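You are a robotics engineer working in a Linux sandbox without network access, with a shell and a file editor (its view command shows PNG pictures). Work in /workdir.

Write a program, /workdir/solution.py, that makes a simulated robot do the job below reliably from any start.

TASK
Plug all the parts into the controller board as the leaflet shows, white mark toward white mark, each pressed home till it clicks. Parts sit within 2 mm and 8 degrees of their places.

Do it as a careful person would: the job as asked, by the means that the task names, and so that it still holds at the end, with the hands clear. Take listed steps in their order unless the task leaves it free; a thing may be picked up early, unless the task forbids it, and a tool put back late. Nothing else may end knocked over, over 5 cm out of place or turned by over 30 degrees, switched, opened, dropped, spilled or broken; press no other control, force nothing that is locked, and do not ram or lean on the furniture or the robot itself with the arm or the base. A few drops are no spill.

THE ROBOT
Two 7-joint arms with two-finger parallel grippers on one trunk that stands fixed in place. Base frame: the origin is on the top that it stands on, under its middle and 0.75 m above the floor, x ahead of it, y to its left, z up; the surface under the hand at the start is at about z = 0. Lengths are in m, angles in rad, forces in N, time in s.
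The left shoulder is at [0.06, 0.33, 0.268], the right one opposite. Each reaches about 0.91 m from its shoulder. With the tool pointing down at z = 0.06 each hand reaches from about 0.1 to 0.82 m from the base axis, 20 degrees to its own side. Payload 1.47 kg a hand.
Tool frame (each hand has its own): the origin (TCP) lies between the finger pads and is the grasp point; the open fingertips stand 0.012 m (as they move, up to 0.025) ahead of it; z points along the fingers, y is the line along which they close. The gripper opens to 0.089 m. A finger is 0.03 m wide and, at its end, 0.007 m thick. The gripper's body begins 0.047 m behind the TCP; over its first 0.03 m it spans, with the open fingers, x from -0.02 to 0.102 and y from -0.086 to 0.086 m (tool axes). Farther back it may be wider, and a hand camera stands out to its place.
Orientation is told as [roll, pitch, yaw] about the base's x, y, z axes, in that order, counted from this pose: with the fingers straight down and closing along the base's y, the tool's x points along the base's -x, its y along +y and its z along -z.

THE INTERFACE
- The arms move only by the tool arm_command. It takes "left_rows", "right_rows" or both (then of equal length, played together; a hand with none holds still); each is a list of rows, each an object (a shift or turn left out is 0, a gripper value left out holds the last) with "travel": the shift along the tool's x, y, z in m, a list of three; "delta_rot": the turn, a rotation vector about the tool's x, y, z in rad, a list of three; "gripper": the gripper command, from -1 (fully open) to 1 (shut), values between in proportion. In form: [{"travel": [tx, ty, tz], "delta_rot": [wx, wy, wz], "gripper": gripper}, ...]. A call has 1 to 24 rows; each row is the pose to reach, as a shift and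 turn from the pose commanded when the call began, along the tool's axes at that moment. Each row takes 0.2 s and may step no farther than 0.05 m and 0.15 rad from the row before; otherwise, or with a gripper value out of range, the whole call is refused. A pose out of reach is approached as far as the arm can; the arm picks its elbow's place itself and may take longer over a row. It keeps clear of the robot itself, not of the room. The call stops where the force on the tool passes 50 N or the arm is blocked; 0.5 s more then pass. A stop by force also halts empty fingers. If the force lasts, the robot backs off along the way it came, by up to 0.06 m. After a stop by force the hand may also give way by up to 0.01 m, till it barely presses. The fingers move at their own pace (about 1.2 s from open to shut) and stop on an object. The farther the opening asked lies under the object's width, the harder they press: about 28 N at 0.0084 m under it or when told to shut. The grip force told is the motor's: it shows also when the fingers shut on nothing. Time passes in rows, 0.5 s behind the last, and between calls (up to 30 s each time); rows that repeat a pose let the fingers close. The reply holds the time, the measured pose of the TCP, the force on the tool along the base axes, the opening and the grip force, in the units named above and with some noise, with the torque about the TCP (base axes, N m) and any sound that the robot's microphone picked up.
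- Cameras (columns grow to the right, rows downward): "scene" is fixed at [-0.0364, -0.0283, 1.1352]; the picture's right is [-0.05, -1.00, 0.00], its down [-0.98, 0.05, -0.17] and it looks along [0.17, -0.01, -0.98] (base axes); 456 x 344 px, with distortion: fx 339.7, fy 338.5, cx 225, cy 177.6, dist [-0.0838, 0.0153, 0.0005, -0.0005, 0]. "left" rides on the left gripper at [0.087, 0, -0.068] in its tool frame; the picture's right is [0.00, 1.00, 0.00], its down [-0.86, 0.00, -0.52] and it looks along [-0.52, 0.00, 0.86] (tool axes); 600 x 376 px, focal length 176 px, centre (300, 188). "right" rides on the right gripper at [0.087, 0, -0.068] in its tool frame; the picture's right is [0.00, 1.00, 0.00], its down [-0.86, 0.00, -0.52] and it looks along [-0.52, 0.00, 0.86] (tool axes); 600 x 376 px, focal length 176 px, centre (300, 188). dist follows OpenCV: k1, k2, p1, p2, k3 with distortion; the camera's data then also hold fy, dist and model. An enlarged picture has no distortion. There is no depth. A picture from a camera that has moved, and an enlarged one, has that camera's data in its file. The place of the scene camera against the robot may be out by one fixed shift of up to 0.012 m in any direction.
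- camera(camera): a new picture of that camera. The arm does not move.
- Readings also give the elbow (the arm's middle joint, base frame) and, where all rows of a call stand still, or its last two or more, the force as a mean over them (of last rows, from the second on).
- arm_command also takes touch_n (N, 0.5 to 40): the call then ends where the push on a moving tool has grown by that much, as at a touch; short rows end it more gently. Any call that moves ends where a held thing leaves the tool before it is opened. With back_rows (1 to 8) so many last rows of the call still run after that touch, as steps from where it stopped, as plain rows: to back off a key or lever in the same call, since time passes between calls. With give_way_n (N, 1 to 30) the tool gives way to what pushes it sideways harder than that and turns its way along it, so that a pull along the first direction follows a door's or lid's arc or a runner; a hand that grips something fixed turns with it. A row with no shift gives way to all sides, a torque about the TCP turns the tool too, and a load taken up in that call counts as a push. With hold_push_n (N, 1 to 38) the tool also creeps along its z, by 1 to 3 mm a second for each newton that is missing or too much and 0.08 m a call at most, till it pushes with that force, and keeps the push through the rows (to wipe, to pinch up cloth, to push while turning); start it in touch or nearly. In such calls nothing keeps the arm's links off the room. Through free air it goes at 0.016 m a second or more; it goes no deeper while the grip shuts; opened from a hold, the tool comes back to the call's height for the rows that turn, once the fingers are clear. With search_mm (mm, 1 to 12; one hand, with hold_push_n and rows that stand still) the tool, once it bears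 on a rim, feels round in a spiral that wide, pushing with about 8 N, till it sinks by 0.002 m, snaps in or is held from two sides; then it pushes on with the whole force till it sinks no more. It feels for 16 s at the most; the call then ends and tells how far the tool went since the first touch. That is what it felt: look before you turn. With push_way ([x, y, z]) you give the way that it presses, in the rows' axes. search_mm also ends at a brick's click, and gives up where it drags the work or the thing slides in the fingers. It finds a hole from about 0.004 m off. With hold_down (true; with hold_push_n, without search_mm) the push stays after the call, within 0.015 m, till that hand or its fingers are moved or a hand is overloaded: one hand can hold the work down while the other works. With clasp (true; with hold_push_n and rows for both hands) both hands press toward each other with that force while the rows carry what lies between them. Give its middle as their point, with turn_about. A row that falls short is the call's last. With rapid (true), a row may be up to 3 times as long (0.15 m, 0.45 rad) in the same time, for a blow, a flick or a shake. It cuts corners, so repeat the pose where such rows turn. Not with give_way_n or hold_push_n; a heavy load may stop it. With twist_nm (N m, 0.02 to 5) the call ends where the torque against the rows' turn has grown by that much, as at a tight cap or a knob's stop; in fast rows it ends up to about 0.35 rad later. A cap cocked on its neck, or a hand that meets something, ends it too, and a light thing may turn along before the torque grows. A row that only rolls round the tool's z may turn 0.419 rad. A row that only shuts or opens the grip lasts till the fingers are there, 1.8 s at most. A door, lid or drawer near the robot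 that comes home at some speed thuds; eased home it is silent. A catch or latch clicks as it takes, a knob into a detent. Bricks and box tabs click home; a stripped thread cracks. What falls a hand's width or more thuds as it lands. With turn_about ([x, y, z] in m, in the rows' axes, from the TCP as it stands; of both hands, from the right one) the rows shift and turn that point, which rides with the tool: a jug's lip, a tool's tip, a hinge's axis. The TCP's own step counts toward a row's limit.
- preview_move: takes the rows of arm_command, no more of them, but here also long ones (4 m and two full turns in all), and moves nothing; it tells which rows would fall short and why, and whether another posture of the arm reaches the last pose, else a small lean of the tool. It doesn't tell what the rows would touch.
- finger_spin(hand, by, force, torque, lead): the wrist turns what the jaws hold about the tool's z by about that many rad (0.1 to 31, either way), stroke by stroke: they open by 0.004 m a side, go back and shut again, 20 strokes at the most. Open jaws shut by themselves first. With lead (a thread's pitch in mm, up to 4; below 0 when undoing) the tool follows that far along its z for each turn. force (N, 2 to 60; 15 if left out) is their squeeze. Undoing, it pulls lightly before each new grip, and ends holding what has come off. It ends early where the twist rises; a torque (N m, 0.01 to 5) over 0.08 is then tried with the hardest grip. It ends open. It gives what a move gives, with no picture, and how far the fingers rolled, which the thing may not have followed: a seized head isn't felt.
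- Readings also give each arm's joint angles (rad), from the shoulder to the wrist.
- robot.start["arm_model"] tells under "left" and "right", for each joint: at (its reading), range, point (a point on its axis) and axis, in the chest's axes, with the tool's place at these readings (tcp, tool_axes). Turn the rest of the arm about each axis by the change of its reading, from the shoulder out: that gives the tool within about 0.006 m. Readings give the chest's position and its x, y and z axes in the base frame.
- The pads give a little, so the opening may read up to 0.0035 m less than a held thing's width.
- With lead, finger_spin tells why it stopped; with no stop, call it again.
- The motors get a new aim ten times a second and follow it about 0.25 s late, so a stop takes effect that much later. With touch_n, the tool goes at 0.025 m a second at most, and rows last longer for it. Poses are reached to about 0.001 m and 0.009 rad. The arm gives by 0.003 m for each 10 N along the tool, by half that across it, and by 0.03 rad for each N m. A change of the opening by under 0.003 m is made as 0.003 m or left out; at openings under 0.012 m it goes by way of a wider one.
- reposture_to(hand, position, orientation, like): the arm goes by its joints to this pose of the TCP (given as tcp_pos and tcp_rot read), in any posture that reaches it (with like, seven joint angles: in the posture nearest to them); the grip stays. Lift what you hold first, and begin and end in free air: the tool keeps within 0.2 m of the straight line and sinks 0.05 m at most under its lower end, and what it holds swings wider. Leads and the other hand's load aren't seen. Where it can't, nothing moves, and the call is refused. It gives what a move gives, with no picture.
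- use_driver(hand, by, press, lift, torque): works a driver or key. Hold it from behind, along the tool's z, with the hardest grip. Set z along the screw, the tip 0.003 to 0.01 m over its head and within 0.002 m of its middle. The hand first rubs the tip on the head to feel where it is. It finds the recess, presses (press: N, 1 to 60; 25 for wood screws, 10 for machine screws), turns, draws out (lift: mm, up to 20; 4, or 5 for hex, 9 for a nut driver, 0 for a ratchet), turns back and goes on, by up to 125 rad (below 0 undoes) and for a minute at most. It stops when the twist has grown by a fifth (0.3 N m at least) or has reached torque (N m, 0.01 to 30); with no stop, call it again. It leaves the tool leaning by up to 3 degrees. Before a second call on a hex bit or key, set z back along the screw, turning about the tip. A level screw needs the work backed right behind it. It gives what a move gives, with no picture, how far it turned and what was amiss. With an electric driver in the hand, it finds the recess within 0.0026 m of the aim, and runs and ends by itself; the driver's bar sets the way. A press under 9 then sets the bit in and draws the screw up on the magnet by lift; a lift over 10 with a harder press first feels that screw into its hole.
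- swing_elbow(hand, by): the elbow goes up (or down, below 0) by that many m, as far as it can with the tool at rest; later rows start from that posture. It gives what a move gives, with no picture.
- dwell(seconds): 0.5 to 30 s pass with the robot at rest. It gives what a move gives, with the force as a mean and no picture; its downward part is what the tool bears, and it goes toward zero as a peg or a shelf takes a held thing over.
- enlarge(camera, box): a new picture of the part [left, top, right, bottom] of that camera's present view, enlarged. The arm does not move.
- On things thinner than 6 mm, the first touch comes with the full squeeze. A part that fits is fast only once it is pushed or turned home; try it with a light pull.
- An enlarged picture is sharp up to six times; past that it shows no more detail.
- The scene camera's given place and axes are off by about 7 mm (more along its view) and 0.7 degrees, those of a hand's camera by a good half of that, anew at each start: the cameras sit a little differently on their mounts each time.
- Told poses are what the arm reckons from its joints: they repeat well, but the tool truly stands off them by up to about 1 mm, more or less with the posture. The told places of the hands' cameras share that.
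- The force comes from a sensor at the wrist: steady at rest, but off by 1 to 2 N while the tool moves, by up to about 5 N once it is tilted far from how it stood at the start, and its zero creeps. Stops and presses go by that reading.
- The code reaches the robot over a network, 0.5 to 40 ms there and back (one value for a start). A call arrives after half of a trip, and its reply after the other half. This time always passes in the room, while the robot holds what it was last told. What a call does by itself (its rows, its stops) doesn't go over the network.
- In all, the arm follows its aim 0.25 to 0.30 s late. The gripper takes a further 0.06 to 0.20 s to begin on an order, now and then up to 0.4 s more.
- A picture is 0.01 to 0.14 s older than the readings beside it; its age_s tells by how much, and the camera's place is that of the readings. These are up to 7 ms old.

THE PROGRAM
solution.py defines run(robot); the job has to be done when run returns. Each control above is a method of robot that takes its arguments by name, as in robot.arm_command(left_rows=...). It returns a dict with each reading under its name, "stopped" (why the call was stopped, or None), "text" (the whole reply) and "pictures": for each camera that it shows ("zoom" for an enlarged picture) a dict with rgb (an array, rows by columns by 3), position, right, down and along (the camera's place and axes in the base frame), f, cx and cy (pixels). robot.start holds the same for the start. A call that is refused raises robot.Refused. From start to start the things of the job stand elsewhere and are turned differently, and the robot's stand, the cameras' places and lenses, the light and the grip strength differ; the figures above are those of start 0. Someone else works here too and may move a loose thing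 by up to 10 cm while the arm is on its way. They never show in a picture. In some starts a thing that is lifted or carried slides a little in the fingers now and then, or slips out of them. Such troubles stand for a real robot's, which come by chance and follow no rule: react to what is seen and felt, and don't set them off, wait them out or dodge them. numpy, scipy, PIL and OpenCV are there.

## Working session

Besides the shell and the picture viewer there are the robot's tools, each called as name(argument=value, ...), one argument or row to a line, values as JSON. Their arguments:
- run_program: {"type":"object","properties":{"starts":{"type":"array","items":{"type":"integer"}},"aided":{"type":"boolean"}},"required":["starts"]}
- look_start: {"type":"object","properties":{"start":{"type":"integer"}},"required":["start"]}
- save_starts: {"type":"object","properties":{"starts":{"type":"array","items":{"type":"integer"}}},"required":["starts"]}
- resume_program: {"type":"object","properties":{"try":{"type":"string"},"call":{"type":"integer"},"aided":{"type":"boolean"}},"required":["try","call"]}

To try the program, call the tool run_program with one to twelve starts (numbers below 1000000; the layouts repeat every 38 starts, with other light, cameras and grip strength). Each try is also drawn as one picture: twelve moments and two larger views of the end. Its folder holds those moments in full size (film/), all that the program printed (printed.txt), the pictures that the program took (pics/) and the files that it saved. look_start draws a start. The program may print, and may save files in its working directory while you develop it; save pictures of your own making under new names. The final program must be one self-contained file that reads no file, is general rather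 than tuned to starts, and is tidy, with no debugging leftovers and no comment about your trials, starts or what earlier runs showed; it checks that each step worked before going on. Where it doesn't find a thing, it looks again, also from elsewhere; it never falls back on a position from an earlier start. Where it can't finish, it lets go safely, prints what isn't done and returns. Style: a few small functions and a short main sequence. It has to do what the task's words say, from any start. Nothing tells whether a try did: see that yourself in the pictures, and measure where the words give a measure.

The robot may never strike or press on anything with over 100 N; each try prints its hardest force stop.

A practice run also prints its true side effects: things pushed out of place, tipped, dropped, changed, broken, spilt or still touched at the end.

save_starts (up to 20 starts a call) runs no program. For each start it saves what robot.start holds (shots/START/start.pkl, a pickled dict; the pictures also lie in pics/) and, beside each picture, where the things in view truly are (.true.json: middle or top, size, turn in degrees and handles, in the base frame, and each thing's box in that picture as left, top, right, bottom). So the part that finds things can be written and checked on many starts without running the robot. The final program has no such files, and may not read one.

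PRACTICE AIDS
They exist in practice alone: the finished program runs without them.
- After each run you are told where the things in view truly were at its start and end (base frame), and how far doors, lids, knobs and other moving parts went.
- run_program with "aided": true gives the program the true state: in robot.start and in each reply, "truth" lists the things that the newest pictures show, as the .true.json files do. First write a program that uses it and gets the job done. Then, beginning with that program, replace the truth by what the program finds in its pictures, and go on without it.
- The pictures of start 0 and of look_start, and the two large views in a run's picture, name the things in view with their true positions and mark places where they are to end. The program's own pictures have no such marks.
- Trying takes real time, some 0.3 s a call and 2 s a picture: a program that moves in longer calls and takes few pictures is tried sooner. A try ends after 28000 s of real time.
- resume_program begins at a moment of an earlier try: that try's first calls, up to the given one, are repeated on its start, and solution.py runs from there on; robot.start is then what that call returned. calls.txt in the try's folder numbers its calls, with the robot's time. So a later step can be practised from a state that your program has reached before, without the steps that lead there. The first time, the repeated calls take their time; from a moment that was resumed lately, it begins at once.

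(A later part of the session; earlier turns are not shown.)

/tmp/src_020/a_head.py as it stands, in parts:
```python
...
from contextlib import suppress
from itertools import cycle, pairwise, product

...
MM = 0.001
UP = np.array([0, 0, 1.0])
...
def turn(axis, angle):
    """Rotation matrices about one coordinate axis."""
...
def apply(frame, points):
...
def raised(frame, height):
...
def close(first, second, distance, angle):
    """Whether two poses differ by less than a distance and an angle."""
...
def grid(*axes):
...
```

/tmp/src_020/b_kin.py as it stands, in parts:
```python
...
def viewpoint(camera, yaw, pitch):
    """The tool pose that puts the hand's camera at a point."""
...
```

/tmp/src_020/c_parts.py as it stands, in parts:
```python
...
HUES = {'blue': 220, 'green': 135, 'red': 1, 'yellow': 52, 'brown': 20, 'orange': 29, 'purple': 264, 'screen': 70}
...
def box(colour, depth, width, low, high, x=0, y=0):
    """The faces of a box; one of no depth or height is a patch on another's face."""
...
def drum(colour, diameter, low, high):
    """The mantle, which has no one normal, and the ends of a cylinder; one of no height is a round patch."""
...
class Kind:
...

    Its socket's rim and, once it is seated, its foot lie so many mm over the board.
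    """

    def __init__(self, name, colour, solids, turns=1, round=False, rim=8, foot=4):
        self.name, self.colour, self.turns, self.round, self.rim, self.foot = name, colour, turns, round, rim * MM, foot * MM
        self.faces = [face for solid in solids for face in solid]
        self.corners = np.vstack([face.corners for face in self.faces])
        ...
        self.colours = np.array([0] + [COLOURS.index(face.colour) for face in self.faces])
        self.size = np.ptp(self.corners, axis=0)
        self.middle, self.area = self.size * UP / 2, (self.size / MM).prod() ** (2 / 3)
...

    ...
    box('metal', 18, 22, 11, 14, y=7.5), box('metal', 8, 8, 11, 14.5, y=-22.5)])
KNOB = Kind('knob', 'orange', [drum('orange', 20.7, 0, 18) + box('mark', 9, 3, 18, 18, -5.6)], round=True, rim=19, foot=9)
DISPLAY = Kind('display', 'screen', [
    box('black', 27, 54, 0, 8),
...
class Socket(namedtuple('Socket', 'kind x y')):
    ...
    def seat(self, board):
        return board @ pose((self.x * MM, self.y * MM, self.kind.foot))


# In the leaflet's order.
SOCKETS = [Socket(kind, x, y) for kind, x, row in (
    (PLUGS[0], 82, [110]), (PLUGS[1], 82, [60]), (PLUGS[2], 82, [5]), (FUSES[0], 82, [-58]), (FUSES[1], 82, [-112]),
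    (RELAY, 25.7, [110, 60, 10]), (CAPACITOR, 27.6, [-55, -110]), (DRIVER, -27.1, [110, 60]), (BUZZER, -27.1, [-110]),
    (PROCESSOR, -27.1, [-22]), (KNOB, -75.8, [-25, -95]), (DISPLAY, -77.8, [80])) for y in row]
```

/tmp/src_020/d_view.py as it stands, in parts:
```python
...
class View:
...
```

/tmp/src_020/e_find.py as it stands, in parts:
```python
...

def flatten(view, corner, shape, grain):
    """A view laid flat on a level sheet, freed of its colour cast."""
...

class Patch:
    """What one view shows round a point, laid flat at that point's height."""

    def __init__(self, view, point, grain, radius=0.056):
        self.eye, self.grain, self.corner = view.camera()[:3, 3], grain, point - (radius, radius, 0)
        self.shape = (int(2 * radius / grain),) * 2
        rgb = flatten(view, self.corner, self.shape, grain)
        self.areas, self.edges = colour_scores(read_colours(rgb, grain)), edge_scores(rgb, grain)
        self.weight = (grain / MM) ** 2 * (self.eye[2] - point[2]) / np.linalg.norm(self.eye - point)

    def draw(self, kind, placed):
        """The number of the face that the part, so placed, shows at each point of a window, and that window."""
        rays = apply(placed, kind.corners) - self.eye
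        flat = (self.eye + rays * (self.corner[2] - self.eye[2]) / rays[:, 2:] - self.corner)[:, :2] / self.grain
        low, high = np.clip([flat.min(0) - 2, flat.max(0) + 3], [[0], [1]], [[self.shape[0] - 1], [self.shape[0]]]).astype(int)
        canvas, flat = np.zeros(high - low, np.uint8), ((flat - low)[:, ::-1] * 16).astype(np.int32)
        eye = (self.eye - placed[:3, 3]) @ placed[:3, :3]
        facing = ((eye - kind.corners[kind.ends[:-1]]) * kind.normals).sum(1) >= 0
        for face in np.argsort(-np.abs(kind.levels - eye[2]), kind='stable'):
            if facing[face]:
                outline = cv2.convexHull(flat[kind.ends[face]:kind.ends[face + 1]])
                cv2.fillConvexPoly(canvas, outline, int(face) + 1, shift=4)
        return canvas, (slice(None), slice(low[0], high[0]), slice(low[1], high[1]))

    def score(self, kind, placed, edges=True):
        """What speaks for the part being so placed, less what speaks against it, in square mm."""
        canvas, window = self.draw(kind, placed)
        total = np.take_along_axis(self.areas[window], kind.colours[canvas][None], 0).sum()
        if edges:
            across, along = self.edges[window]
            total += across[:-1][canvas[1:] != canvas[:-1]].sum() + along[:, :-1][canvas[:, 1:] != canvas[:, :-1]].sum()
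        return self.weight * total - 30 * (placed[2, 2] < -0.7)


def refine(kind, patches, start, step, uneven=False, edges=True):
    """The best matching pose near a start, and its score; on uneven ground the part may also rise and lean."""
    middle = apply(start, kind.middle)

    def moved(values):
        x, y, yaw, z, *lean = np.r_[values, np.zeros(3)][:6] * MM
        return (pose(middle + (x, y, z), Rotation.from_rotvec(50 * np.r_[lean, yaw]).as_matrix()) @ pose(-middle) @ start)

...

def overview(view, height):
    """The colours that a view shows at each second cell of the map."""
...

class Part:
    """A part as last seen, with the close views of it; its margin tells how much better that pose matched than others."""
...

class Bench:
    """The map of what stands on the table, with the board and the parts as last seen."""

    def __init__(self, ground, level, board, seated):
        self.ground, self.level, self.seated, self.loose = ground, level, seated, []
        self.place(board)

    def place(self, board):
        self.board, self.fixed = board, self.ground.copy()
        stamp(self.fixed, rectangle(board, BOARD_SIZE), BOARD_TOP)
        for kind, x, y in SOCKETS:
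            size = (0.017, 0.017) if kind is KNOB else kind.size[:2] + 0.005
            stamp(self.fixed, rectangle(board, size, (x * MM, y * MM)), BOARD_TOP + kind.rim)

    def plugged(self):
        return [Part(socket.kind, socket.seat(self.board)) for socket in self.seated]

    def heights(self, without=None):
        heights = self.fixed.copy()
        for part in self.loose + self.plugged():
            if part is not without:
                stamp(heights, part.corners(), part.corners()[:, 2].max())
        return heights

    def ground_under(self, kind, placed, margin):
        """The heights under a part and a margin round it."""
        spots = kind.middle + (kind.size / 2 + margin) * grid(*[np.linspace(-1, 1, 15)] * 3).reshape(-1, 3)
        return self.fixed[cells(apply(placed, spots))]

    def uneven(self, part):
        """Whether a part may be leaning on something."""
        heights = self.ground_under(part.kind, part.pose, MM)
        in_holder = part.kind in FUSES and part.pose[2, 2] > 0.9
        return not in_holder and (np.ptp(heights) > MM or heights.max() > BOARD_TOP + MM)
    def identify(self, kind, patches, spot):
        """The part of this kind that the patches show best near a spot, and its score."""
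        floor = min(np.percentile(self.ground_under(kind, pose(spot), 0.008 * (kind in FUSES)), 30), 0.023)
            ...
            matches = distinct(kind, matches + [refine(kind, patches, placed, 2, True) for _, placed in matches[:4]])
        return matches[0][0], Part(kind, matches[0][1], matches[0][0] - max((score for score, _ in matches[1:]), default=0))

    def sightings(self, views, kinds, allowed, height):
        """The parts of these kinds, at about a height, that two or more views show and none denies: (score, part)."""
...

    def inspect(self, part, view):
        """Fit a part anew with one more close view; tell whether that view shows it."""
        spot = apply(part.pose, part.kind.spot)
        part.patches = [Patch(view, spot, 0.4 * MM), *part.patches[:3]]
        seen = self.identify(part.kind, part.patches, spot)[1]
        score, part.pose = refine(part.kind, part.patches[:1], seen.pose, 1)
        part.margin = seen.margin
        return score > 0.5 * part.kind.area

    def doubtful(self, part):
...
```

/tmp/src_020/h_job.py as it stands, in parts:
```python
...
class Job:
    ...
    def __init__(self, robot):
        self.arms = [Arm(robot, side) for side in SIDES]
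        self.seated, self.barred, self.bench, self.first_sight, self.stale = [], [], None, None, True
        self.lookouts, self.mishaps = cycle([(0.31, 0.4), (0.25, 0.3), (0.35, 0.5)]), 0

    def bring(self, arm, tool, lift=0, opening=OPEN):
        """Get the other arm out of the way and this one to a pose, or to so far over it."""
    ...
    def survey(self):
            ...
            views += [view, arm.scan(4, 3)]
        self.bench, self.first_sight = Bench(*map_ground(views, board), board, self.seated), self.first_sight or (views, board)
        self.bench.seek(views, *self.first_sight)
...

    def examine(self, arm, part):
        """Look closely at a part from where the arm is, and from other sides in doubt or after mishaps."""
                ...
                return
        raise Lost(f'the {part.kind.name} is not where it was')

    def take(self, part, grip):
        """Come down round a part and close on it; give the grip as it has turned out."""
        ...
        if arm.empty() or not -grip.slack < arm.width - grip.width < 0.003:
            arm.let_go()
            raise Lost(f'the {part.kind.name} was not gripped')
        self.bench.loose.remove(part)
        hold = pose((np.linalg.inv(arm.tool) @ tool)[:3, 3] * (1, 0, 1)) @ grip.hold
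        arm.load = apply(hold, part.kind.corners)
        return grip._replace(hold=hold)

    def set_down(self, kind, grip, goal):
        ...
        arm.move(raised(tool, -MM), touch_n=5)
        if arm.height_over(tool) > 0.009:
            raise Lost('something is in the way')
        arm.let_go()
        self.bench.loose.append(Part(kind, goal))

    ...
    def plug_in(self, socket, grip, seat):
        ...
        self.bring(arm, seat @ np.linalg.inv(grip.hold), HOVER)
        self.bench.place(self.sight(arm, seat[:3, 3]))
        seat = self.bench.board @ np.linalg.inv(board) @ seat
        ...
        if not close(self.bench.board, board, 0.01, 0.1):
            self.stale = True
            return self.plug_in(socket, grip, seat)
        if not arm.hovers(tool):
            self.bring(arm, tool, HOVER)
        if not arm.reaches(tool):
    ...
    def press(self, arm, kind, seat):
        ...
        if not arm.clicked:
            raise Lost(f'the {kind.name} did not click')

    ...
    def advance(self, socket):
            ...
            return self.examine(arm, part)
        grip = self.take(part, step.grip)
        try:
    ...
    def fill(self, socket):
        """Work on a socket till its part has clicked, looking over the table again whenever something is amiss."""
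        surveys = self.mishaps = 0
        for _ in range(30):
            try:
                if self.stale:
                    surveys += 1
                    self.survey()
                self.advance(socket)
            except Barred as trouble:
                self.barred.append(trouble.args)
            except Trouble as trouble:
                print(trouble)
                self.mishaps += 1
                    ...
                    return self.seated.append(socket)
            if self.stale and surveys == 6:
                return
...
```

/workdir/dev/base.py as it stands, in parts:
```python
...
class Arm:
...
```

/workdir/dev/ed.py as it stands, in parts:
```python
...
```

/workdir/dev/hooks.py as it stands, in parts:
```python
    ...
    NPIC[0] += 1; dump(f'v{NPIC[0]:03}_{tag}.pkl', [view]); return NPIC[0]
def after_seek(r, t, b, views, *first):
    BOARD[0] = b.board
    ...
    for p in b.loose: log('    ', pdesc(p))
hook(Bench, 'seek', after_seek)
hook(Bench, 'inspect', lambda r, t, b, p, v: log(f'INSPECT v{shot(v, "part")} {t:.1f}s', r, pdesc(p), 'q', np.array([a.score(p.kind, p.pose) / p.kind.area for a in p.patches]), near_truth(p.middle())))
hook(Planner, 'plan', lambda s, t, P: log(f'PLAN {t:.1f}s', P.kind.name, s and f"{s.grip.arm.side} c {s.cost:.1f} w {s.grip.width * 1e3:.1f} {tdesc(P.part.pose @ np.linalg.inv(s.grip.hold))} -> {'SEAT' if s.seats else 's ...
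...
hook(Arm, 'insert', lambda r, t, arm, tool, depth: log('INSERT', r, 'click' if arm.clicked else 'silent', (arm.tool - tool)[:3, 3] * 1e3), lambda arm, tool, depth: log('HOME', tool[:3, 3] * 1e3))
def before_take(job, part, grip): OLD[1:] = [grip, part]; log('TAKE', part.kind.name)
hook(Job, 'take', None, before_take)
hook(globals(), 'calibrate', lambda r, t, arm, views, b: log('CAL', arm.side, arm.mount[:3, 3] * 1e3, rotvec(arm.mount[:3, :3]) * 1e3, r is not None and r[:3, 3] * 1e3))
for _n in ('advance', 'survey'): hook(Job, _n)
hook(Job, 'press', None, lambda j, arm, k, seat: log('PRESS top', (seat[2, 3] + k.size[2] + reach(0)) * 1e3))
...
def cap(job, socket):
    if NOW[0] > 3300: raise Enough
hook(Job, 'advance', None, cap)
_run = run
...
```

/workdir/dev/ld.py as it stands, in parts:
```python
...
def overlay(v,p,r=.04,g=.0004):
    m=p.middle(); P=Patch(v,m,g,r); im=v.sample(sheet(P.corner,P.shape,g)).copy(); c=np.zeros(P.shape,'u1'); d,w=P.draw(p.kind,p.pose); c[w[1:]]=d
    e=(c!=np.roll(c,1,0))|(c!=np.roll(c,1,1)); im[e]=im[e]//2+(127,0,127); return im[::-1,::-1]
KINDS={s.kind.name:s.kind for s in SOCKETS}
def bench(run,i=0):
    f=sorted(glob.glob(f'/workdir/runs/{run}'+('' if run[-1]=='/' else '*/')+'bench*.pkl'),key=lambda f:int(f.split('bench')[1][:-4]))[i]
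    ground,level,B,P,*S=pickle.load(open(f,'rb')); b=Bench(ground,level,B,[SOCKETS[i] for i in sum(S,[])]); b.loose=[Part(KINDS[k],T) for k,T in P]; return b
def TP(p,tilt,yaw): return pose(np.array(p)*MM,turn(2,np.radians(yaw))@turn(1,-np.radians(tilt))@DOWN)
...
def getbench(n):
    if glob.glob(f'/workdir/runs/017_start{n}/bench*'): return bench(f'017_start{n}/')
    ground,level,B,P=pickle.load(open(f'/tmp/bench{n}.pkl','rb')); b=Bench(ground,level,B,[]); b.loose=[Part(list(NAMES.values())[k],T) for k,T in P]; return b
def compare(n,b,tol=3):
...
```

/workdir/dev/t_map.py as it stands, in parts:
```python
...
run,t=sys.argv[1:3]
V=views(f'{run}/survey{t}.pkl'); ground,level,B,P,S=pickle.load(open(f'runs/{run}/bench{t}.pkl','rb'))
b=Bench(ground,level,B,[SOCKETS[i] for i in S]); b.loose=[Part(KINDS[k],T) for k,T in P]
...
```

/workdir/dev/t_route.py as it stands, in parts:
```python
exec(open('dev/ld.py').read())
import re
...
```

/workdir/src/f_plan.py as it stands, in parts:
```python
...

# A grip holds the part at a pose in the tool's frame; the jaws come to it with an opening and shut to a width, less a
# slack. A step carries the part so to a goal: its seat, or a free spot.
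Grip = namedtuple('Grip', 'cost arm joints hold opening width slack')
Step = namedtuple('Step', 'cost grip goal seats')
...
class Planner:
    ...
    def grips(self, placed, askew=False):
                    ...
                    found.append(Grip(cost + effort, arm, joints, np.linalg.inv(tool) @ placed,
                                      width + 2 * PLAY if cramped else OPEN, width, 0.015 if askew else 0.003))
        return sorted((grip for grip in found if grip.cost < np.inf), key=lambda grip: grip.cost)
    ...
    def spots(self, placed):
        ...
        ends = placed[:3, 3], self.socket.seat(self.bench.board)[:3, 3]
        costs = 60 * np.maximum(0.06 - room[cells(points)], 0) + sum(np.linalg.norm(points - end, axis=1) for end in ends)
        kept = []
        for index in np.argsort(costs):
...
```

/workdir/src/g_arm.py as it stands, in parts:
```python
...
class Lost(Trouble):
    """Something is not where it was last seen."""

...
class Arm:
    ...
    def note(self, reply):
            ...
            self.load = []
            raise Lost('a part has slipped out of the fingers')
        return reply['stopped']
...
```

```bash
cd /workdir && python - <<'E'
import sys; sys.path.insert(0,'dev')
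from ed import *
f='src/c_parts.py'
sub(f,'''    Its socket's rim and''','''        self.faces =''','''    Its socket's rim and, once it is seated, its foot lie so many mm over the board; the socket is wider by a wall.
    """

    def __init__(self, name, colour, solids, turns=1, round=False, rim=8, foot=4, wall=2.5):
        self.name, self.colour, self.turns, self.round = name, colour, turns, round
        self.rim, self.foot, self.wall = rim * MM, foot * MM, wall * MM
''')
rep(f,'''        self.size = np.ptp''','''        self.tints = {face.colour for face in self.faces}
        self.size = np.ptp''')
rep(f,'''KNOB = Kind('knob', 'orange', [drum('orange', 20.7, 0, 18) + box('mark', 9, 3, 18, 18, -5.6)], round=True, rim=19, foot=9)''',
'''KNOB = Kind('knob', 'orange', [drum('orange', 20.7, 0, 18) + box('mark', 9, 3, 18, 18, -5.6)],
            round=True, rim=19, foot=9, wall=-2)''')
rep(f,'''self.y * MM, self.kind.foot))
''','''self.y * MM, self.kind.foot))

    def corners(self, board):
        outline = self.kind.corners * (*(1 + 2 * self.kind.wall / self.kind.size[:2]), 0) + (self.x * MM, self.y * MM, 0)
        return apply(board, np.vstack([outline, outline + self.kind.rim * UP]))

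    def tints(self):
        return {self.kind.colour} if self.kind in PLUGS + FUSES else set()
''')
f='src/e_find.py'
sub(f,'def flatten(view','    def score(self','''class Patch:
    """What one view shows round a point, laid flat at that point's height and freed of its colour cast.

    Known things are given by their corners and tints; within their outlines only other tints count as seen.
    """

    def __init__(self, view, point, grain, known=(), size=(0.112, 0.112)):
        self.eye, self.grain, self.corner = view.camera()[:3, 3], grain, point - np.r_[size, 0] / 2
        self.shape = np.rint(np.divide(size, grain)).astype(int)
        self.weight = (grain / MM) ** 2 * (self.eye[2] - point[2]) / np.linalg.norm(self.eye - point)
        self.rgb = np.float32(view.sample(sheet(self.corner, self.shape, grain)) / view.arm.cast / 255)
        looks, self.novel = read_colours(self.rgb, grain), np.ones(self.shape, np.float32)
        for corners, tints in known:
            canvas, window, outline = self.canvas(corners)
            covered = cv2.dilate(cv2.fillConvexPoly(canvas, cv2.convexHull(outline), 1, shift=4), disc(int(MM / grain)))
            self.novel[window] *= np.max([1 - covered, *(looks[name][window] for name in HUES.keys() - tints)], axis=0)
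        self.looks = {name: share * self.novel for name, share in looks.items()}

    @cached_property
    def scores(self):
        return colour_scores(self.looks), edge_scores(self.rgb, self.grain) * self.novel

    def canvas(self, points):
        """A blank canvas round where some points show, its window in the patch, and the points on it in 1/16 cells."""
        rays = points - self.eye
        flat = (self.eye + rays * (self.corner[2] - self.eye[2]) / rays[:, 2:] - self.corner)[:, :2] / self.grain
        low, high = np.clip([flat.min(0) - 3, flat.max(0) + 4], [[0], [1]], [self.shape - 1, self.shape]).astype(int)
        return np.zeros(high - low, np.uint8), tuple(map(slice, low, high)), np.int32((flat - low)[:, ::-1] * 16)

    def draw(self, kind, placed):
        """The number of the face that the part, so placed, shows at each point of a window, and that window."""
        canvas, window, corners = self.canvas(apply(placed, kind.corners))
        eye = (self.eye - placed[:3, 3]) @ placed[:3, :3]
        facing = ((eye - kind.corners[kind.ends[:-1]]) * kind.normals).sum(1) >= 0
        for face in np.argsort(-np.abs(kind.levels - eye[2]), kind='stable'):
            if facing[face]:
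                outline = cv2.convexHull(corners[kind.ends[face]:kind.ends[face + 1]])
                cv2.fillConvexPoly(canvas, outline, int(face) + 1, shift=4)
        return canvas, (slice(None), *window)

''')
rep(f,'''        total = np.take_along_axis(self.areas[window], kind.colours[canvas][None], 0).sum()
        if edges:
            across, along = self.edges[window]
''','''        areas, (across, along) = (scores[window] for scores in self.scores)
        total = np.take_along_axis(areas, kind.colours[canvas][None], 0).sum()
        if edges:
''')
sub(f,'def overview(view','class Part:','''def overview(view, height, known=()):
    """The colours that a view shows at each second cell of the map."""
    return Patch(view, CORNER + (*np.multiply(CELLS, MM / 2), height), 2 * MM, known, np.multiply(CELLS, MM)).looks


def map_ground(views, board):
    """The heights of the tray and the robot's feet, those of what stands about, and where table or tray lie open."""
    table = np.float32([cv2.resize(cv2.blur(overview(view, 0.004)['table'], (3, 3)), CELLS[::-1]) for view in views])
    tray = find_tray(table.mean(0), board)
    ground = np.zeros(CELLS, np.float32)
    stamp(ground, rectangle(tray, TRAY_SIZE + 0.002), TRAY_RIM)
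    level = cv2.morphologyEx(np.uint8(table.max(0) > 0.6), cv2.MORPH_OPEN, disc(4)) | (ground > 0)
    labels = cv2.connectedComponents(level)[1]
    level = cv2.morphologyEx(np.uint8(labels == labels[cells(tray[:3, 3])]), cv2.MORPH_CLOSE, disc(28))
    ground[cv2.erode(np.uint8(ground > 0), np.ones((15, 15), np.uint8)) > 0] = TRAY_FLOOR
    for holder in HOLDERS:
        stamp(ground, rectangle(tray, (0.013, 0.037), holder), 0.017)
    for middle, radius, height in ROBOT_FEET:
        stamp(ground, middle + radius * turn(2, np.arange(24) * np.pi / 12)[:, :2, 0], height)
    # What else stands on the table is taken for a steep slope that goes on rising away from the robot.
    standing = cv2.fillConvexPoly(np.zeros_like(level), cv2.convexHull(cv2.findNonZero(level)), 1) > level
    standing = cv2.morphologyEx(np.uint8(standing), cv2.MORPH_OPEN, disc(12))
    depth = cv2.distanceTransform(standing, cv2.DIST_L2, 3)
    far = cells(tray[:3, 3])[0]
    depth[far:] = np.maximum.accumulate(standing[far:]).cumsum(0)
    slopes = np.float32(np.minimum(2 * MM * depth + 0.01 * (depth > 0), 0.28))
    return ground, slopes, (level > 0) & (np.maximum(ground, slopes) < 0.02)


def colour_spots(views, colours, allowed, height, known):
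    """The middles of the blobs of some colours, where no view shows bare ground; steep views count most."""
    points = sheet(CORNER + height * UP, np.array(CELLS) // 2, 2 * MM)
    shares, total, bare = dict.fromkeys(colours, 0), 1e-6, 0
    for view in views:
        looks, rays = overview(view, height, known), view.camera()[:3, 3] - points
        weight = (rays[..., 2] / np.linalg.norm(rays, axis=2)) ** 4
        shares = {colour: share + weight * looks[colour] for colour, share in shares.items()}
        total += weight * np.maximum(looks['shown'], 0.2)
        bare = np.maximum(bare, cv2.erode(looks['table'] + looks['tray'], disc(1)))
    for colour, share in shares.items():
        blobs = cv2.GaussianBlur(share / total * (1 - 0.7 * bare), (0, 0), 3)
        peaks = np.argwhere((blobs == cv2.dilate(blobs, disc(9))) & (blobs > 0.1) & allowed[::2, ::2])
        for peak in sorted(peaks, key=lambda peak: -blobs[tuple(peak)])[:10]:
            near = tuple(np.clip(peak + grid(*[np.arange(-12, 13)] * 2).reshape(-1, 2), 0, np.subtract(blobs.shape, 1)).T)
            yield colour, np.average(points[near], 0, np.maximum(blobs[near] - blobs[tuple(peak)] / 2, 0))


def nearest_patches(views, spot, known):
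    """The patches round a spot of the three nearest views that show it."""
    clear = [view for view in views if view.sample(sheet(spot - (0.01, 0.01, 0), (2, 2), 0.02)).any(2).all()]
    clear.sort(key=lambda view: np.linalg.norm(view.camera()[:3, 3] - spot))
    return [Patch(view, spot, 0.7 * MM, known) for view in clear[:3]]


''')
sub(f,'class Bench:','    def ground_under','''class Bench:
    """The map of what stands on the table, with the board and the parts as last seen."""

    def __init__(self, ground, slopes, level, board, seated):
        self.ground, self.slopes, self.level, self.seated, self.loose = ground, slopes, level, seated, []
        self.place(board)

    def place(self, board):
        self.board, self.fixed = board, self.ground.copy()
        stamp(self.fixed, rectangle(board, BOARD_SIZE), BOARD_TOP)
        for socket in SOCKETS:
            stamp(self.fixed, socket.corners(board), BOARD_TOP + socket.kind.rim)

    def plugged(self):
        return [Part(socket.kind, socket.seat(self.board)) for socket in self.seated]

    def missing(self):
        needed = Counter(socket.kind for socket in SOCKETS if socket not in self.seated)
        return needed - Counter(part.kind for part in self.loose)

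    def known(self, loose=()):
        """The corners and tints of the sockets, of the parts in them and of these loose ones."""
        return ([(socket.corners(self.board), socket.tints()) for socket in SOCKETS]
                + [(part.corners(), part.kind.tints) for part in [*self.plugged(), *loose]])

    def heights(self, without=None):
        heights = np.maximum(self.fixed, self.slopes)
        for part in self.loose + self.plugged():
            if part is not without:
                stamp(heights, part.corners(), part.corners()[:, 2].max())
        return heights

''')
sub(f,'    def sightings(self','    def inspect(','''    def sightings(self, views, allowed, height, also):
        """The missing parts that two or more views show and none denies, as (score, part).

        They are sought at about a height, by their telling colours and also by some others that they may have.
        """
        tells, known = {kind: {kind.colour} | kind.tints & also for kind in self.missing()}, self.known(self.loose)
        for colour, spot in colour_spots(views, set().union(*tells.values()), allowed, height, known):
            patches = nearest_patches(views, spot, known)
            for kind in tells if len(patches) > 1 else []:
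                if colour in tells[kind]:
                    score, part = self.identify(kind, patches, spot)
                    if score > 0.5 * kind.area and all(patch.score(kind, part.pose) > -0.1 * kind.area for patch in patches):
                        yield score, part

    def seek(self, views):
        """Add the missing parts that the views show: in the open, else on the board, else at the foot of other things."""
        on_board = self.fixed > self.ground
        about = (cv2.dilate(np.uint8(self.level), np.ones((81, 81), np.uint8)) > 0) & (self.ground < 0.02)
        for allowed, height, also in ((self.level & ~on_board, 0.012, set()), (on_board, 0.033, {'black'}),
                                      (about & ~on_board, 0.012, {'black'})):
            if kinds := list(self.missing().elements()):
                self.loose += share_out(self.sightings(views, allowed, height, also), kinds)
        footprints = np.zeros(CELLS, np.uint8)
        for part in self.loose:
            stamp(footprints, part.corners(), 1)
        self.slopes = np.minimum(self.slopes, 2 * MM * np.maximum(cv2.distanceTransform(1 - footprints, cv2.DIST_L2, 3) - 10, 0))

''')
rep(f,"Patch(view, spot, 0.4 * MM)","Patch(view, spot, 0.4 * MM, self.known())")
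rep('src/a_head.py',"from itertools","from functools import cached_property\nfrom itertools")
f='src/f_plan.py'
rep(f,'''        costs = 60 * np.maximum(0.06 - room[cells(points)], 0) + sum(np.linalg.norm(points - end, axis=1) for end in ends)
''','''        inland = MM * cv2.distanceTransform(np.uint8(self.bench.level), cv2.DIST_L2, 3)
        costs = (3.6 * ramp(room[cells(points)], 0.06, 0) + 3 * ramp(inland[cells(points)], 0.13, 0)
                 + sum(np.linalg.norm(points - end, axis=1) for end in ends))
''')
E
python - <<'E'
import sys; sys.path.insert(0,'/workdir/dev')
from ed import *
f='/workdir/dev/ld.py'
rep(f,"P=Patch(v,m,g,r)","P=Patch(v,m,g,(),(2*r,2*r))")
rep(f,"ground,level,B,P,*S=pickle.load(open(f,'rb')); b=Bench(ground,level,B,[SOCKETS[i] for i in sum(S,[])])","ground,level,B,P,*S=pickle.load(open(f,'rb')); b=mkbench(ground,level,B,[SOCKETS[i] for i in sum(S,[])])")
rep(f,"b=Bench(ground,level,B,[])","b=mkbench(ground,level,B,[])")
rep(f,"def bench(run","""def mkbench(ground,level,B,S):
    if isinstance(ground,tuple): return Bench(*ground,level,B,S)
    tall=(ground>.0095)&(np.abs(ground-.017)>1e-4)&(np.arange(1000)[:,None]>400)
    return Bench(ground*~tall,ground*tall,level,B,S)
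def bench(run""")
E
cat > dev/t_drop.py <<'E'
exec(open('dev/ld.py').read())
tiles=[]
for a in sys.argv[1:]:
    run,t=a.split(':'); V=views(f'{run}/survey{t}.pkl'); _,_,B,P,*S=pickle.load(open(f'runs/{run}/bench{t}.pkl','rb'))
    S=[SOCKETS[i] for i in sum(S,[])]; t0=time.time()
    b=Bench(*map_ground(V,B),B,S); b.seek(V)
    old=[Part(KINDS[k],T) for k,T in P]
    print(a,f'{time.time()-t0:.0f}s',len(b.loose),'old',len(old),'missing',[k.name for k in b.missing().elements()])
    for p in b.loose:
        odd=(b.fixed>b.ground)[cells(p.middle())] or not b.level[cells(p.middle())]
        if odd or not any(o.kind is p.kind and np.linalg.norm(o.middle()-p.middle())<.005 for o in old):
            pp=nearest_patches(V,p.middle(),b.known())
            print('   new',desc(p),np.array([x.score(p.kind,p.pose)/p.kind.area for x in pp]))
            W=sorted(V,key=lambda v:np.linalg.norm(v.camera()[:3,3]-p.middle()))[:2]
            im=np.hstack([overlay(v,p) for v in W]).copy(); cv2.putText(im,a[4:]+' '+p.kind.name,(2,12),0,.45,(255,255,0)); tiles.append(im)
    for o in old:
        if not any(o.kind is p.kind and np.linalg.norm(o.middle()-p.middle())<.005 for p in b.loose): print('   old',desc(o))
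while len(tiles)%4: tiles.append(0*tiles[0])
if tiles: save(np.vstack([np.hstack(tiles[i:i+4]) for i in range(0,len(tiles),4)]))
E
timeout 570 python dev/t_drop.py 020_start11:3042 020_start11:3098 020_start11:3175 020_start11:1194 020_start11:773 020_start11:903 020_start11:2358 018_start7:335 018_start7:791 018_start14:1660
```

```text
020_start11:3042 65s 6 old 4 missing ['relay', 'display']
   new motor dri [316.4  94.5  30.9] tilt 8 dir 8 up z m 34 [0.67 0.74 0.66]
   new relay     [ 542.  -283.1   10.6] tilt 89 dir 98 up y m 137 [1.87 1.5 ]
020_start11:3098 35s 7 old 6 missing ['relay']
   new motor dri [316.1  95.   30.9] tilt 9 dir 10 up z m 38 [0.67 0.91 0.74]
   new relay     [ 541.8 -282.5   10.7] tilt 87 dir 98 up y m 168 [1.85 1.61]
   old motor dri [333.   45.9  25.7] tilt 120 dir 9 up x m 0
020_start11:3175 39s 7 old 5 missing ['relay']
   new motor dri [349.4  47.5  27.7] tilt 176 dir 171 up z m 97 [0.55 0.81 0.97]
   new relay     [ 543.5 -285.8    8.3] tilt 87 dir 99 up y m 218 [1.81 1.77]
020_start11:1194 43s 10 old 9 missing ['relay']
   new relay     [ 543.8 -285.4    8.6] tilt 86 dir 100 up y m 219 [1.83 1.76]
020_start11:773 62s 10 old 9 missing ['relay', 'display']
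   new relay     [ 542.3 -282.9   11. ] tilt 90 dir 97 up y m 139 [1.89 1.26]
020_start11:903 39s 11 old 10 missing ['relay']
   new relay     [ 542.2 -282.3   11. ] tilt 90 dir 98 up y m 194 [1.85 1.6 ]
020_start11:2358 32s 8 old 7 missing ['relay']
   new relay     [ 544.5 -285.6    8. ] tilt 88 dir 100 up y m 223 [1.81 1.76]
018_start7:335 34s 16 old 16 missing []
018_start7:791 45s 14 old 13 missing []
   new yellow fu [450.2 438.3  15.5] tilt 0 dir 90 up z m 45 [0.24 0.73 0.93]
018_start14:1660 26s 12 old 12 missing []
```

View /tmp/a.png

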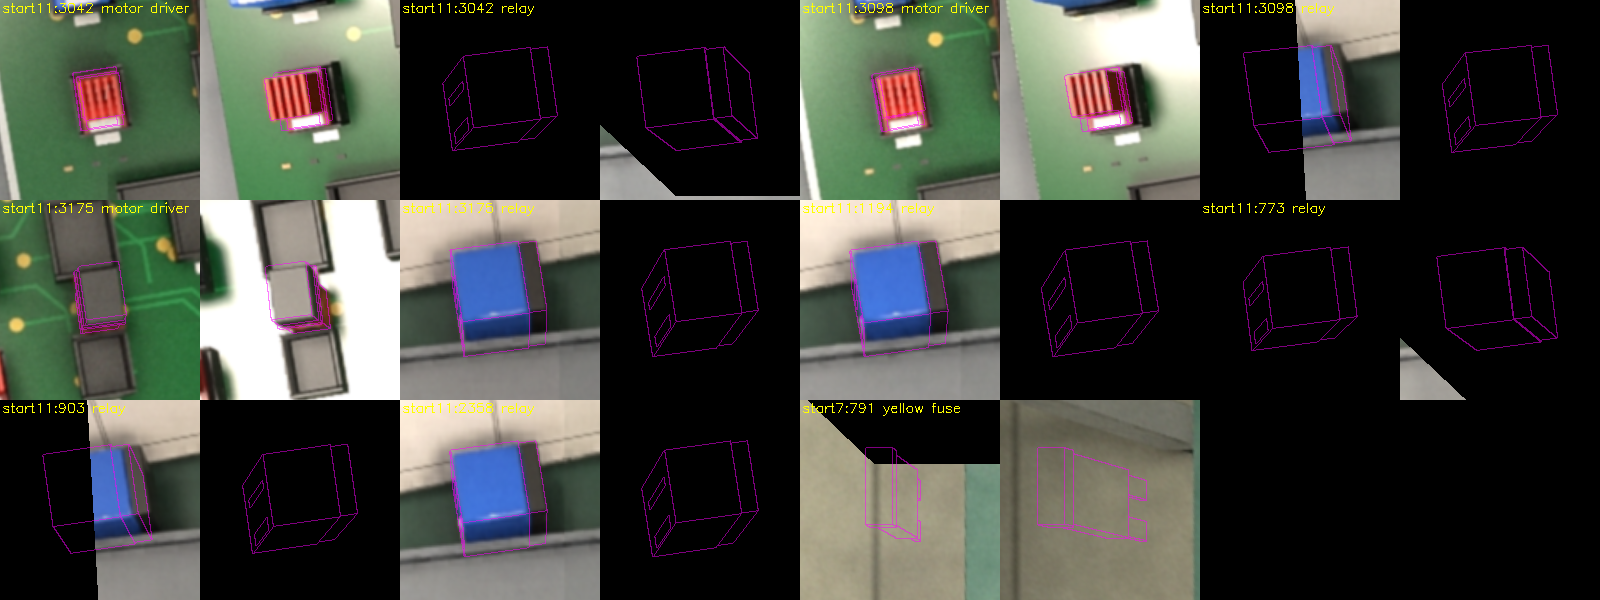

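```bash
cd /workdir && python - <<'E'
import sys; sys.path.insert(0,'dev')
from ed import *
f='src/e_find.py'
rep(f,'''            self.novel[window] *= np.max([1 - covered, *(looks[name][window] for name in HUES.keys() - tints)], axis=0)
''','''            own, other = (np.max([looks[name][window] * (name in names) for name in HUES], axis=0)
                          for names in (tints, HUES.keys() - tints))
            self.novel[window] *= np.maximum(1 - covered, other - own)
''')
rep(f,'''        about = (cv2.dilate(np.uint8(self.level), np.ones((81, 81), np.uint8)) > 0) & (self.ground < 0.02)
''','''        ahead = cv2.dilate(np.uint8(self.level), np.ones((161, 1), np.uint8)) > 0
        about = (ahead | (self.slopes > 0)) & (self.slopes < 0.1) & (self.ground < 0.02)
''')
E
timeout 570 python dev/t_drop.py 020_start11:3042 020_start11:3098 020_start11:3230 018_start7:791 018_start7:851 018_start7:908 018_start5:655 018_start5:715 018_start5:789
```

```text
020_start11:3042 60s 6 old 4 missing ['relay', 'display']
   new motor dri [348.5  47.2  27.8] tilt 177 dir 134 up z m 123 [0.3  0.54 0.9 ]
   new relay     [ 542.  -283.1   10.6] tilt 89 dir 98 up y m 137 [1.87 1.5 ]
020_start11:3098 42s 7 old 6 missing ['relay']
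   new relay     [ 541.8 -282.5   10.7] tilt 87 dir 98 up y m 168 [1.85 1.61]
   new motor dri [475.1 226.    7.9] tilt 99 dir 46 up y m 200 [0.59 0.53]
   old motor dri [333.   45.9  25.7] tilt 120 dir 9 up x m 0
020_start11:3230 56s 6 old 4 missing ['relay', 'display']
   new motor dri [348.8  47.5  28. ] tilt 178 dir 165 up z m 129 [0.29 0.58 0.89]
   new relay     [ 542.1 -282.3   11. ] tilt 90 dir 99 up y m 135 [1.9  1.44]
018_start7:791 38s 14 old 13 missing []
   new yellow fu [523.1 -42.3   4.3] tilt 87 dir 73 up x m 275 [1.96 1.92]
018_start7:851 42s 13 old 11 missing ['relay']
   new yellow fu [523.4 -42.5   4.3] tilt 87 dir 73 up x m 311 [2.41 2.21]
   new knob      [532.5 116.8  10.4] tilt 90 dir 21 up x m 13 [1.33 1.36]
018_start7:908 30s 14 old 14 missing []
018_start5:655 36s 13 old 13 missing ['yellow fuse']
018_start5:715 32s 14 old 14 missing []
018_start5:789 32s 14 old 14 missing []
   new capacitor [ 298.5 -151.4   15.9] tilt 90 dir -23 up x m 23 [1.43 1.2  1.35]
   old capacitor [578.8 481.8  15.9] tilt 90 dir 11 up x m 0
```

View /tmp/a.png

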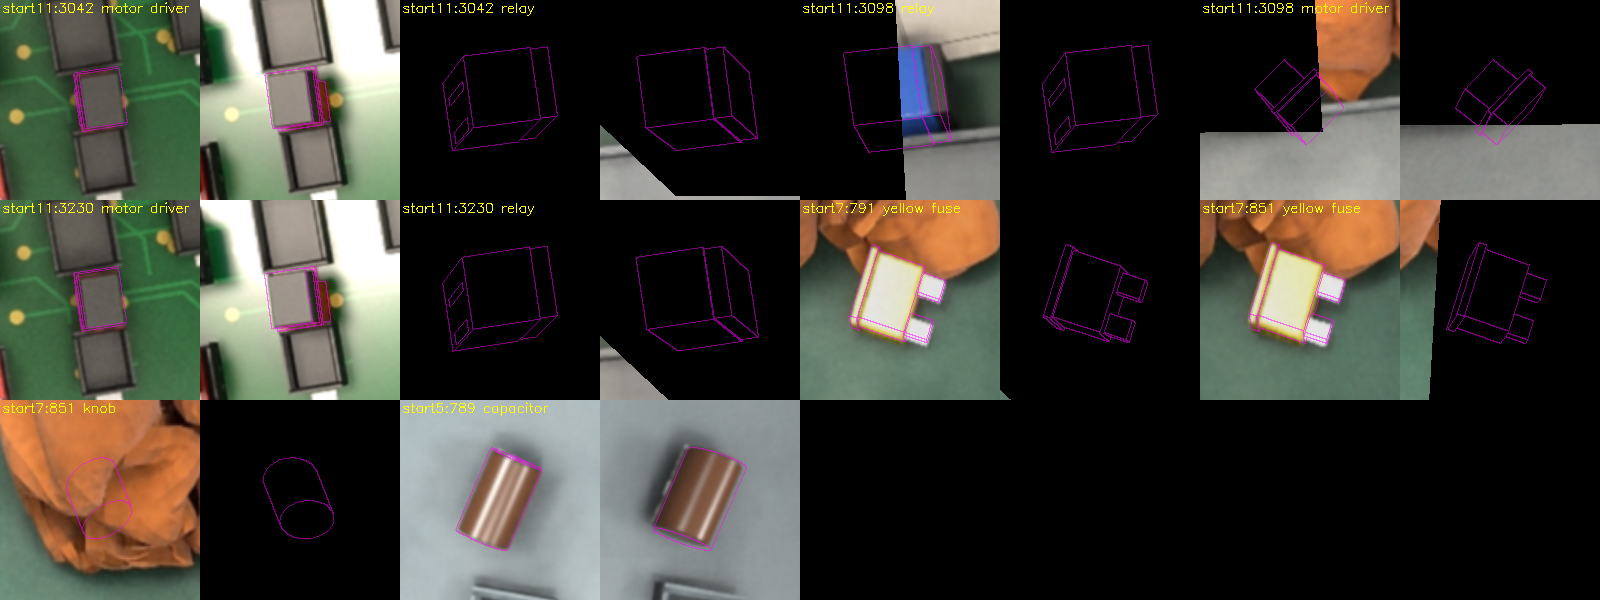

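```bash
cd /workdir && python - <<'E'
import sys; sys.path.insert(0,'dev')
from ed import *
f='src/e_find.py'
rep(f,'''        return self.weight * total - 30 * (placed[2, 2] < -0.7)
''','''        return self.weight * total - 30 * (placed[2, 2] < -0.7)

    def belief(self, kind, placed):
        """How well the part, so placed, matches and stands out from what is round it; 1 or more if it is plainly there."""
        inside, (canvas, window) = np.zeros(self.shape, np.uint8), self.draw(kind, placed)
        inside[window[1:]] = canvas
        ring = cv2.dilate(inside, disc(int(0.006 / self.grain))) * (cv2.dilate(inside, disc(int(0.002 / self.grain))) == 0) > 0
        clutter = np.max([self.looks[name][ring] for name in HUES if name != 'green'], axis=0).sum()
        return self.score(kind, placed) / kind.area - 2 * clutter / (self.looks['shown'][ring].sum() + 1)
''')
rep(f,'''                    score, part = self.identify(kind, patches, spot)
                    if score > 0.5 * kind.area and all(patch.score(kind, part.pose) > -0.1 * kind.area for patch in patches):
                        yield score, part
''','''                    part = self.identify(kind, patches, spot)
                    beliefs = [patch.belief(kind, part.pose) for patch in patches]
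                    if np.mean(beliefs) > 0.4 and min(beliefs) > -0.2:
                        yield np.mean(beliefs) * kind.area, part
''')
rep(f,'''near a spot, and its score."""''','''near a spot."""''')
rep(f,"return matches[0][0], Part(kind,","return Part(kind,")
rep(f,'''        seen = self.identify(part.kind, part.patches, spot)[1]
        score, part.pose = refine(part.kind, part.patches[:1], seen.pose, 1)
        part.margin = seen.margin
        return score > 0.5 * part.kind.area
''','''        seen = self.identify(part.kind, part.patches, spot)
        part.pose, part.margin = refine(part.kind, part.patches[:1], seen.pose, 1)[1], seen.margin
        return np.mean([patch.belief(part.kind, part.pose) for patch in part.patches[:2]]) > 0.4
''')
f='src/f_plan.py'
rep(f,'''# A grip holds the part at a pose in the tool's frame; the jaws come to it with an opening and shut to a width, less a
# slack. A step carries the part so to a goal: its seat, or a free spot.
Grip = namedtuple('Grip', 'cost arm joints hold opening width slack')''','''# A grip holds the part at a pose in the tool's frame; the jaws come to it with an opening and shut to a width.
# A step carries the part so to a goal: its seat, or a free spot.
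Grip = namedtuple('Grip', 'cost arm joints hold opening width')''')
rep(f,", width, 0.015 if askew else 0.003))",", width))")
f='src/g_arm.py'
rep(f,"raise Lost('a part has slipped out of the fingers')","raise Trouble('a part has slipped out of the fingers')")
rep(f,'"""Something is not where it was last seen."""','"""Something is not where it was last seen, so the table has to be mapped anew."""')
f='src/h_job.py'
sub(f,'        self.seated, self.barred, self.bench','    def bring(','''        self.seated, self.barred, self.denied, self.places, self.bench, self.stale = [], [], [], [], None, True
        self.lookouts, self.mishaps = cycle([(0.31, 0.4), (0.25, 0.3), (0.35, 0.5)]), 0

''')
sub(f,'        self.bench, self.first_sight = ','    def examine(','''        self.bench, self.barred, self.stale = Bench(*map_ground(views, board), board, self.seated), [], False
        self.bench.seek(views)
        self.suspect(board[:3, 3])

    def suspect(self, point):
        """Note the places where missing parts are to be sought: round a point first, then all over the table."""
        places = grid([0.08, 0.32, 0.56], self.bench.board[1, 3] + np.array([-0.38, 0, 0.38]), [0.02]).reshape(-1, 3)
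        self.places = [np.r_[point[:2], 0.02], *sorted(places, key=lambda place: np.linalg.norm(place - point))]

    def search(self, point):
        """Look for the missing parts round a point, from three sides."""
        arm, views = self.arms[int(point[1] < 0)], []
        for back, aside in ((0.13, -0.13), (0.02, 0), (0.13, 0.13)):
            x = np.clip(point[0] - back, 0.2, 0.45)
            with suppress(Barred):
                self.bring(arm, viewpoint((x, point[1] + aside, 0.38), 0, 0.35 - np.arctan2(point[0] - x, 0.36)))
                views.append(arm.look(point, 3))
                self.follow_board(sight_board(views[-1], self.bench.board, point))
        if len(views) > 1:
            self.bench.seek(views)

    def follow_board(self, board):
        """Take the board to be where it was just seen; if it has moved far, the rest of the map is stale."""
        if board is not None:
            self.stale |= not close(self.bench.board, board, 0.01, 0.1)
            self.bench.place(board)

''')
rep(f,'''        raise Lost(f'the {part.kind.name} is not where it was')
''','''        self.bench.loose.remove(part)
        self.stale |= not any(map(part.near, self.denied))
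        self.denied.append(part)
        raise Trouble(f'the {part.kind.name} is not where it seemed to be')
''')
sub(f,'    def take(self','        self.bench.loose.remove(part)\n        hold','''    def take(self, part, grip, exactly):
        """Come down round a part and close on it, if need be exactly as planned; give the grip as it has turned out."""
        arm, tool = grip.arm, part.pose @ np.linalg.inv(grip.hold)
        part.patches = []
        if not arm.reaches(tool):
            raise Barred(arm, tool)
        arm.command([row | {'gripper': 1 - 2 * (grip.width + 2 * PLAY) / OPEN} for row in arm.rows(raised(tool, HOVER))])
        arm.move(tool, touch_n=7)
        if down := arm.height_over(tool) < 0.004:
            arm.grip(0)
        if not down or arm.empty() or exactly and abs(arm.width - grip.width) > 0.003:
            arm.let_go()
            self.barred += [(arm, tool)] * (self.mishaps > 0)
            raise Trouble(f'the {part.kind.name} was not gripped')
''')
rep(f,'''        if arm.height_over(tool) > 0.009:
            raise Lost('something is in the way')
        arm.let_go()
''','''        arm.let_go()
''')
rep(f,"self.bench.place(self.sight(arm, seat[:3, 3]))","self.follow_board(self.sight(arm, seat[:3, 3]))")
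rep(f,'''            self.stale = True
            return self.plug_in''','''            return self.plug_in''')
rep(f,"raise Lost(f'the {kind.name} did not click')","raise Trouble(f'the {kind.name} did not click')")
rep(f,'''        self.stale = True
        with suppress(Trouble):
            if len(arm.load):
                arm.move''','''        self.suspect(arm.tool[:3, 3])
        with suppress(Trouble):
            if len(arm.load):
                arm.move''')
rep(f,"self.take(part, step.grip)","self.take(part, step.grip, step.seats)")
sub(f,'        surveys = self.mishaps = 0','            except Barred as','''        surveys = self.mishaps = 0
        for _ in range(80):
            try:
                if self.stale:
                    surveys += 1
                    self.survey()
                elif self.places and self.bench.missing():
                    self.search(self.places.pop(0))
                else:
                    self.advance(socket)
''')
rep(f,"if self.stale and surveys == 6:","if self.stale and surveys == 5 or self.mishaps == 15:")

f='dev/hooks.py'
sub(f,'def after_seek','hook(Bench, \'seek\'','''def all_truth():
    T = TRUTH[0] or []; T = T['things'] if isinstance(T, dict) and 'things' in T else T
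    if isinstance(T, dict): T = [t for v in T.values() for t in (v['things'] if isinstance(v, dict) else v)]
    return [t for t in T if 'centre' in t]
def before_seek(b, views): OLD[0] = list(b.loose); BOARD[0] = b.board; OLD.append(cv2.imencode('.png', np.uint8(b.level))[1])
def after_seek(r, t, b, views):
    tag = 'survey' if len(views) == 4 else 'search'
    dump(f'{tag}{int(NOW[0])}.pkl', views); log(f'SEEK {tag} {t:.0f}s', len(b.loose), 'board', b.board[:3, 3] * 1e3, 'missing', [k.name for k in b.missing().elements()])
    if tag == 'survey': pickle.dump(((b.ground.astype('f2'), b.slopes.astype('f2')), b.level, b.board, [(p.kind.name, p.pose) for p in b.loose], [SOCKETS.index(s) for s in b.seated]), open(f'bench{int(NOW[0])}.pkl', 'wb'))
    else: pickle.dump((b.board, [(p.kind.name, p.pose) for p in OLD[0]], [SOCKETS.index(s) for s in b.seated], all_truth()), open(f'state{int(NOW[0])}.pkl', 'wb'))
    for p in b.loose:
        if p not in OLD[0]: log('    ' if tag == 'survey' else 'FOUND', pdesc(p), near_truth(p.middle()) if tag == 'search' else '')
''')
rep(f,"hook(Bench, 'seek', after_seek)","hook(Bench, 'seek', after_seek, before_seek)")
rep(f,"; OLD.append(cv2.imencode('.png', np.uint8(b.level))[1])","")
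rep(f,"a.score(p.kind, p.pose) / p.kind.area for a","a.belief(p.kind, p.pose) for a")
rep(f,"def before_take(job, part, grip):","def before_take(job, part, grip, exactly):")
rep(f,"for _n in ('advance', 'survey'): hook(Job, _n)","for _n in ('advance', 'survey', 'search'): hook(Job, _n)")
rep(f,'''    if NOW[0] > 3300: raise Enough
hook(Job, 'advance', None, cap)''','''    if NOW[0] > CAP: raise Enough
CAP = 3300
_advance = Job.advance
Job.advance = lambda job, socket: cap(job, socket) or _advance(job, socket)''')
rep('dev/ld.py',"return Bench(*ground,level,B,S)","return Bench(*(np.round(g.astype('f4'),4) for g in ground),level,B,S)")
rep('dev/t_drop.py',"x.score(p.kind,p.pose)/p.kind.area for x","x.belief(p.kind,p.pose) for x")
E
timeout 570 python dev/t_drop.py 020_start11:3098 018_start7:851 018_start7:908 018_start5:655 018_start5:715 018_start5:847 018_start2:1904 018_start2:2213 018_start2:2683 018_start14:2514
```

```text
020_start11:3098 43s 6 old 6 missing ['relay', 'motor driver']
   new relay     [ 541.8 -282.5   10.7] tilt 87 dir 98 up y m 168 [1.76 1.53]
   old motor dri [333.   45.9  25.7] tilt 120 dir 9 up x m 0
018_start7:851 50s 12 old 11 missing ['relay', 'knob']
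   new yellow fu [523.4 -42.5   4.3] tilt 87 dir 73 up x m 311 [1.59 1.53]
018_start7:908 35s 14 old 14 missing []
   new yellow fu [522.  -43.2   4.3] tilt 87 dir 71 up x m 229 [1.86 1.17 0.79]
   old yellow fu [ 689.6 -712.3   15.5] tilt 0 dir 0 up z m 0
018_start5:655 35s 14 old 13 missing []
   new yellow fu [337.4 339.7  15.9] tilt 87 dir -96 up x m 39 [0.65 0.47 0.45]
018_start5:715 32s 14 old 14 missing []
018_start5:847 36s 14 old 14 missing []
   new capacitor [ 299.  -150.8   15.9] tilt 90 dir -23 up x m 51 [1.43 1.38 1.29]
   new yellow fu [276.2  64.3  16.2] tilt 78 dir 74 up x m 32 [0.72 0.38 0.21]
   old capacitor [593.7 476.8  20.2] tilt 84 dir 10 up x m 0
   old yellow fu [461.1 108.2  31.8] tilt 7 dir -12 up z m 0
018_start2:1904 26s 10 old 10 missing []
   new relay     [ 352.2 -163.5   38.6] tilt 2 dir -0 up z m 128 [1.22 1.32 1.49]
018_start2:2213 20s 9 old 9 missing []
   new capacitor [ 350.9 -230.9   38.3] tilt 2 dir 11 up z m 27 [0.19 0.47 1.03]
018_start2:2683 15s 7 old 7 missing []
   new motor dri [293.  -72.4  32.3] tilt 4 dir 2 up z m 64 [1.56 1.66 1.35]
018_start14:2514 33s 12 old 12 missing []
   new capacitor [ 317.  -306.7   15.9] tilt 90 dir -126 up x m 76 [1.29 1.26 1.24]
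   new relay     [323.    1.4  30.6] tilt 93 dir -175 up y m 66 [1.23 1.52 1.28]
   old capacitor [600.3 402.4  10.9] tilt 90 dir 119 up x m 0
```

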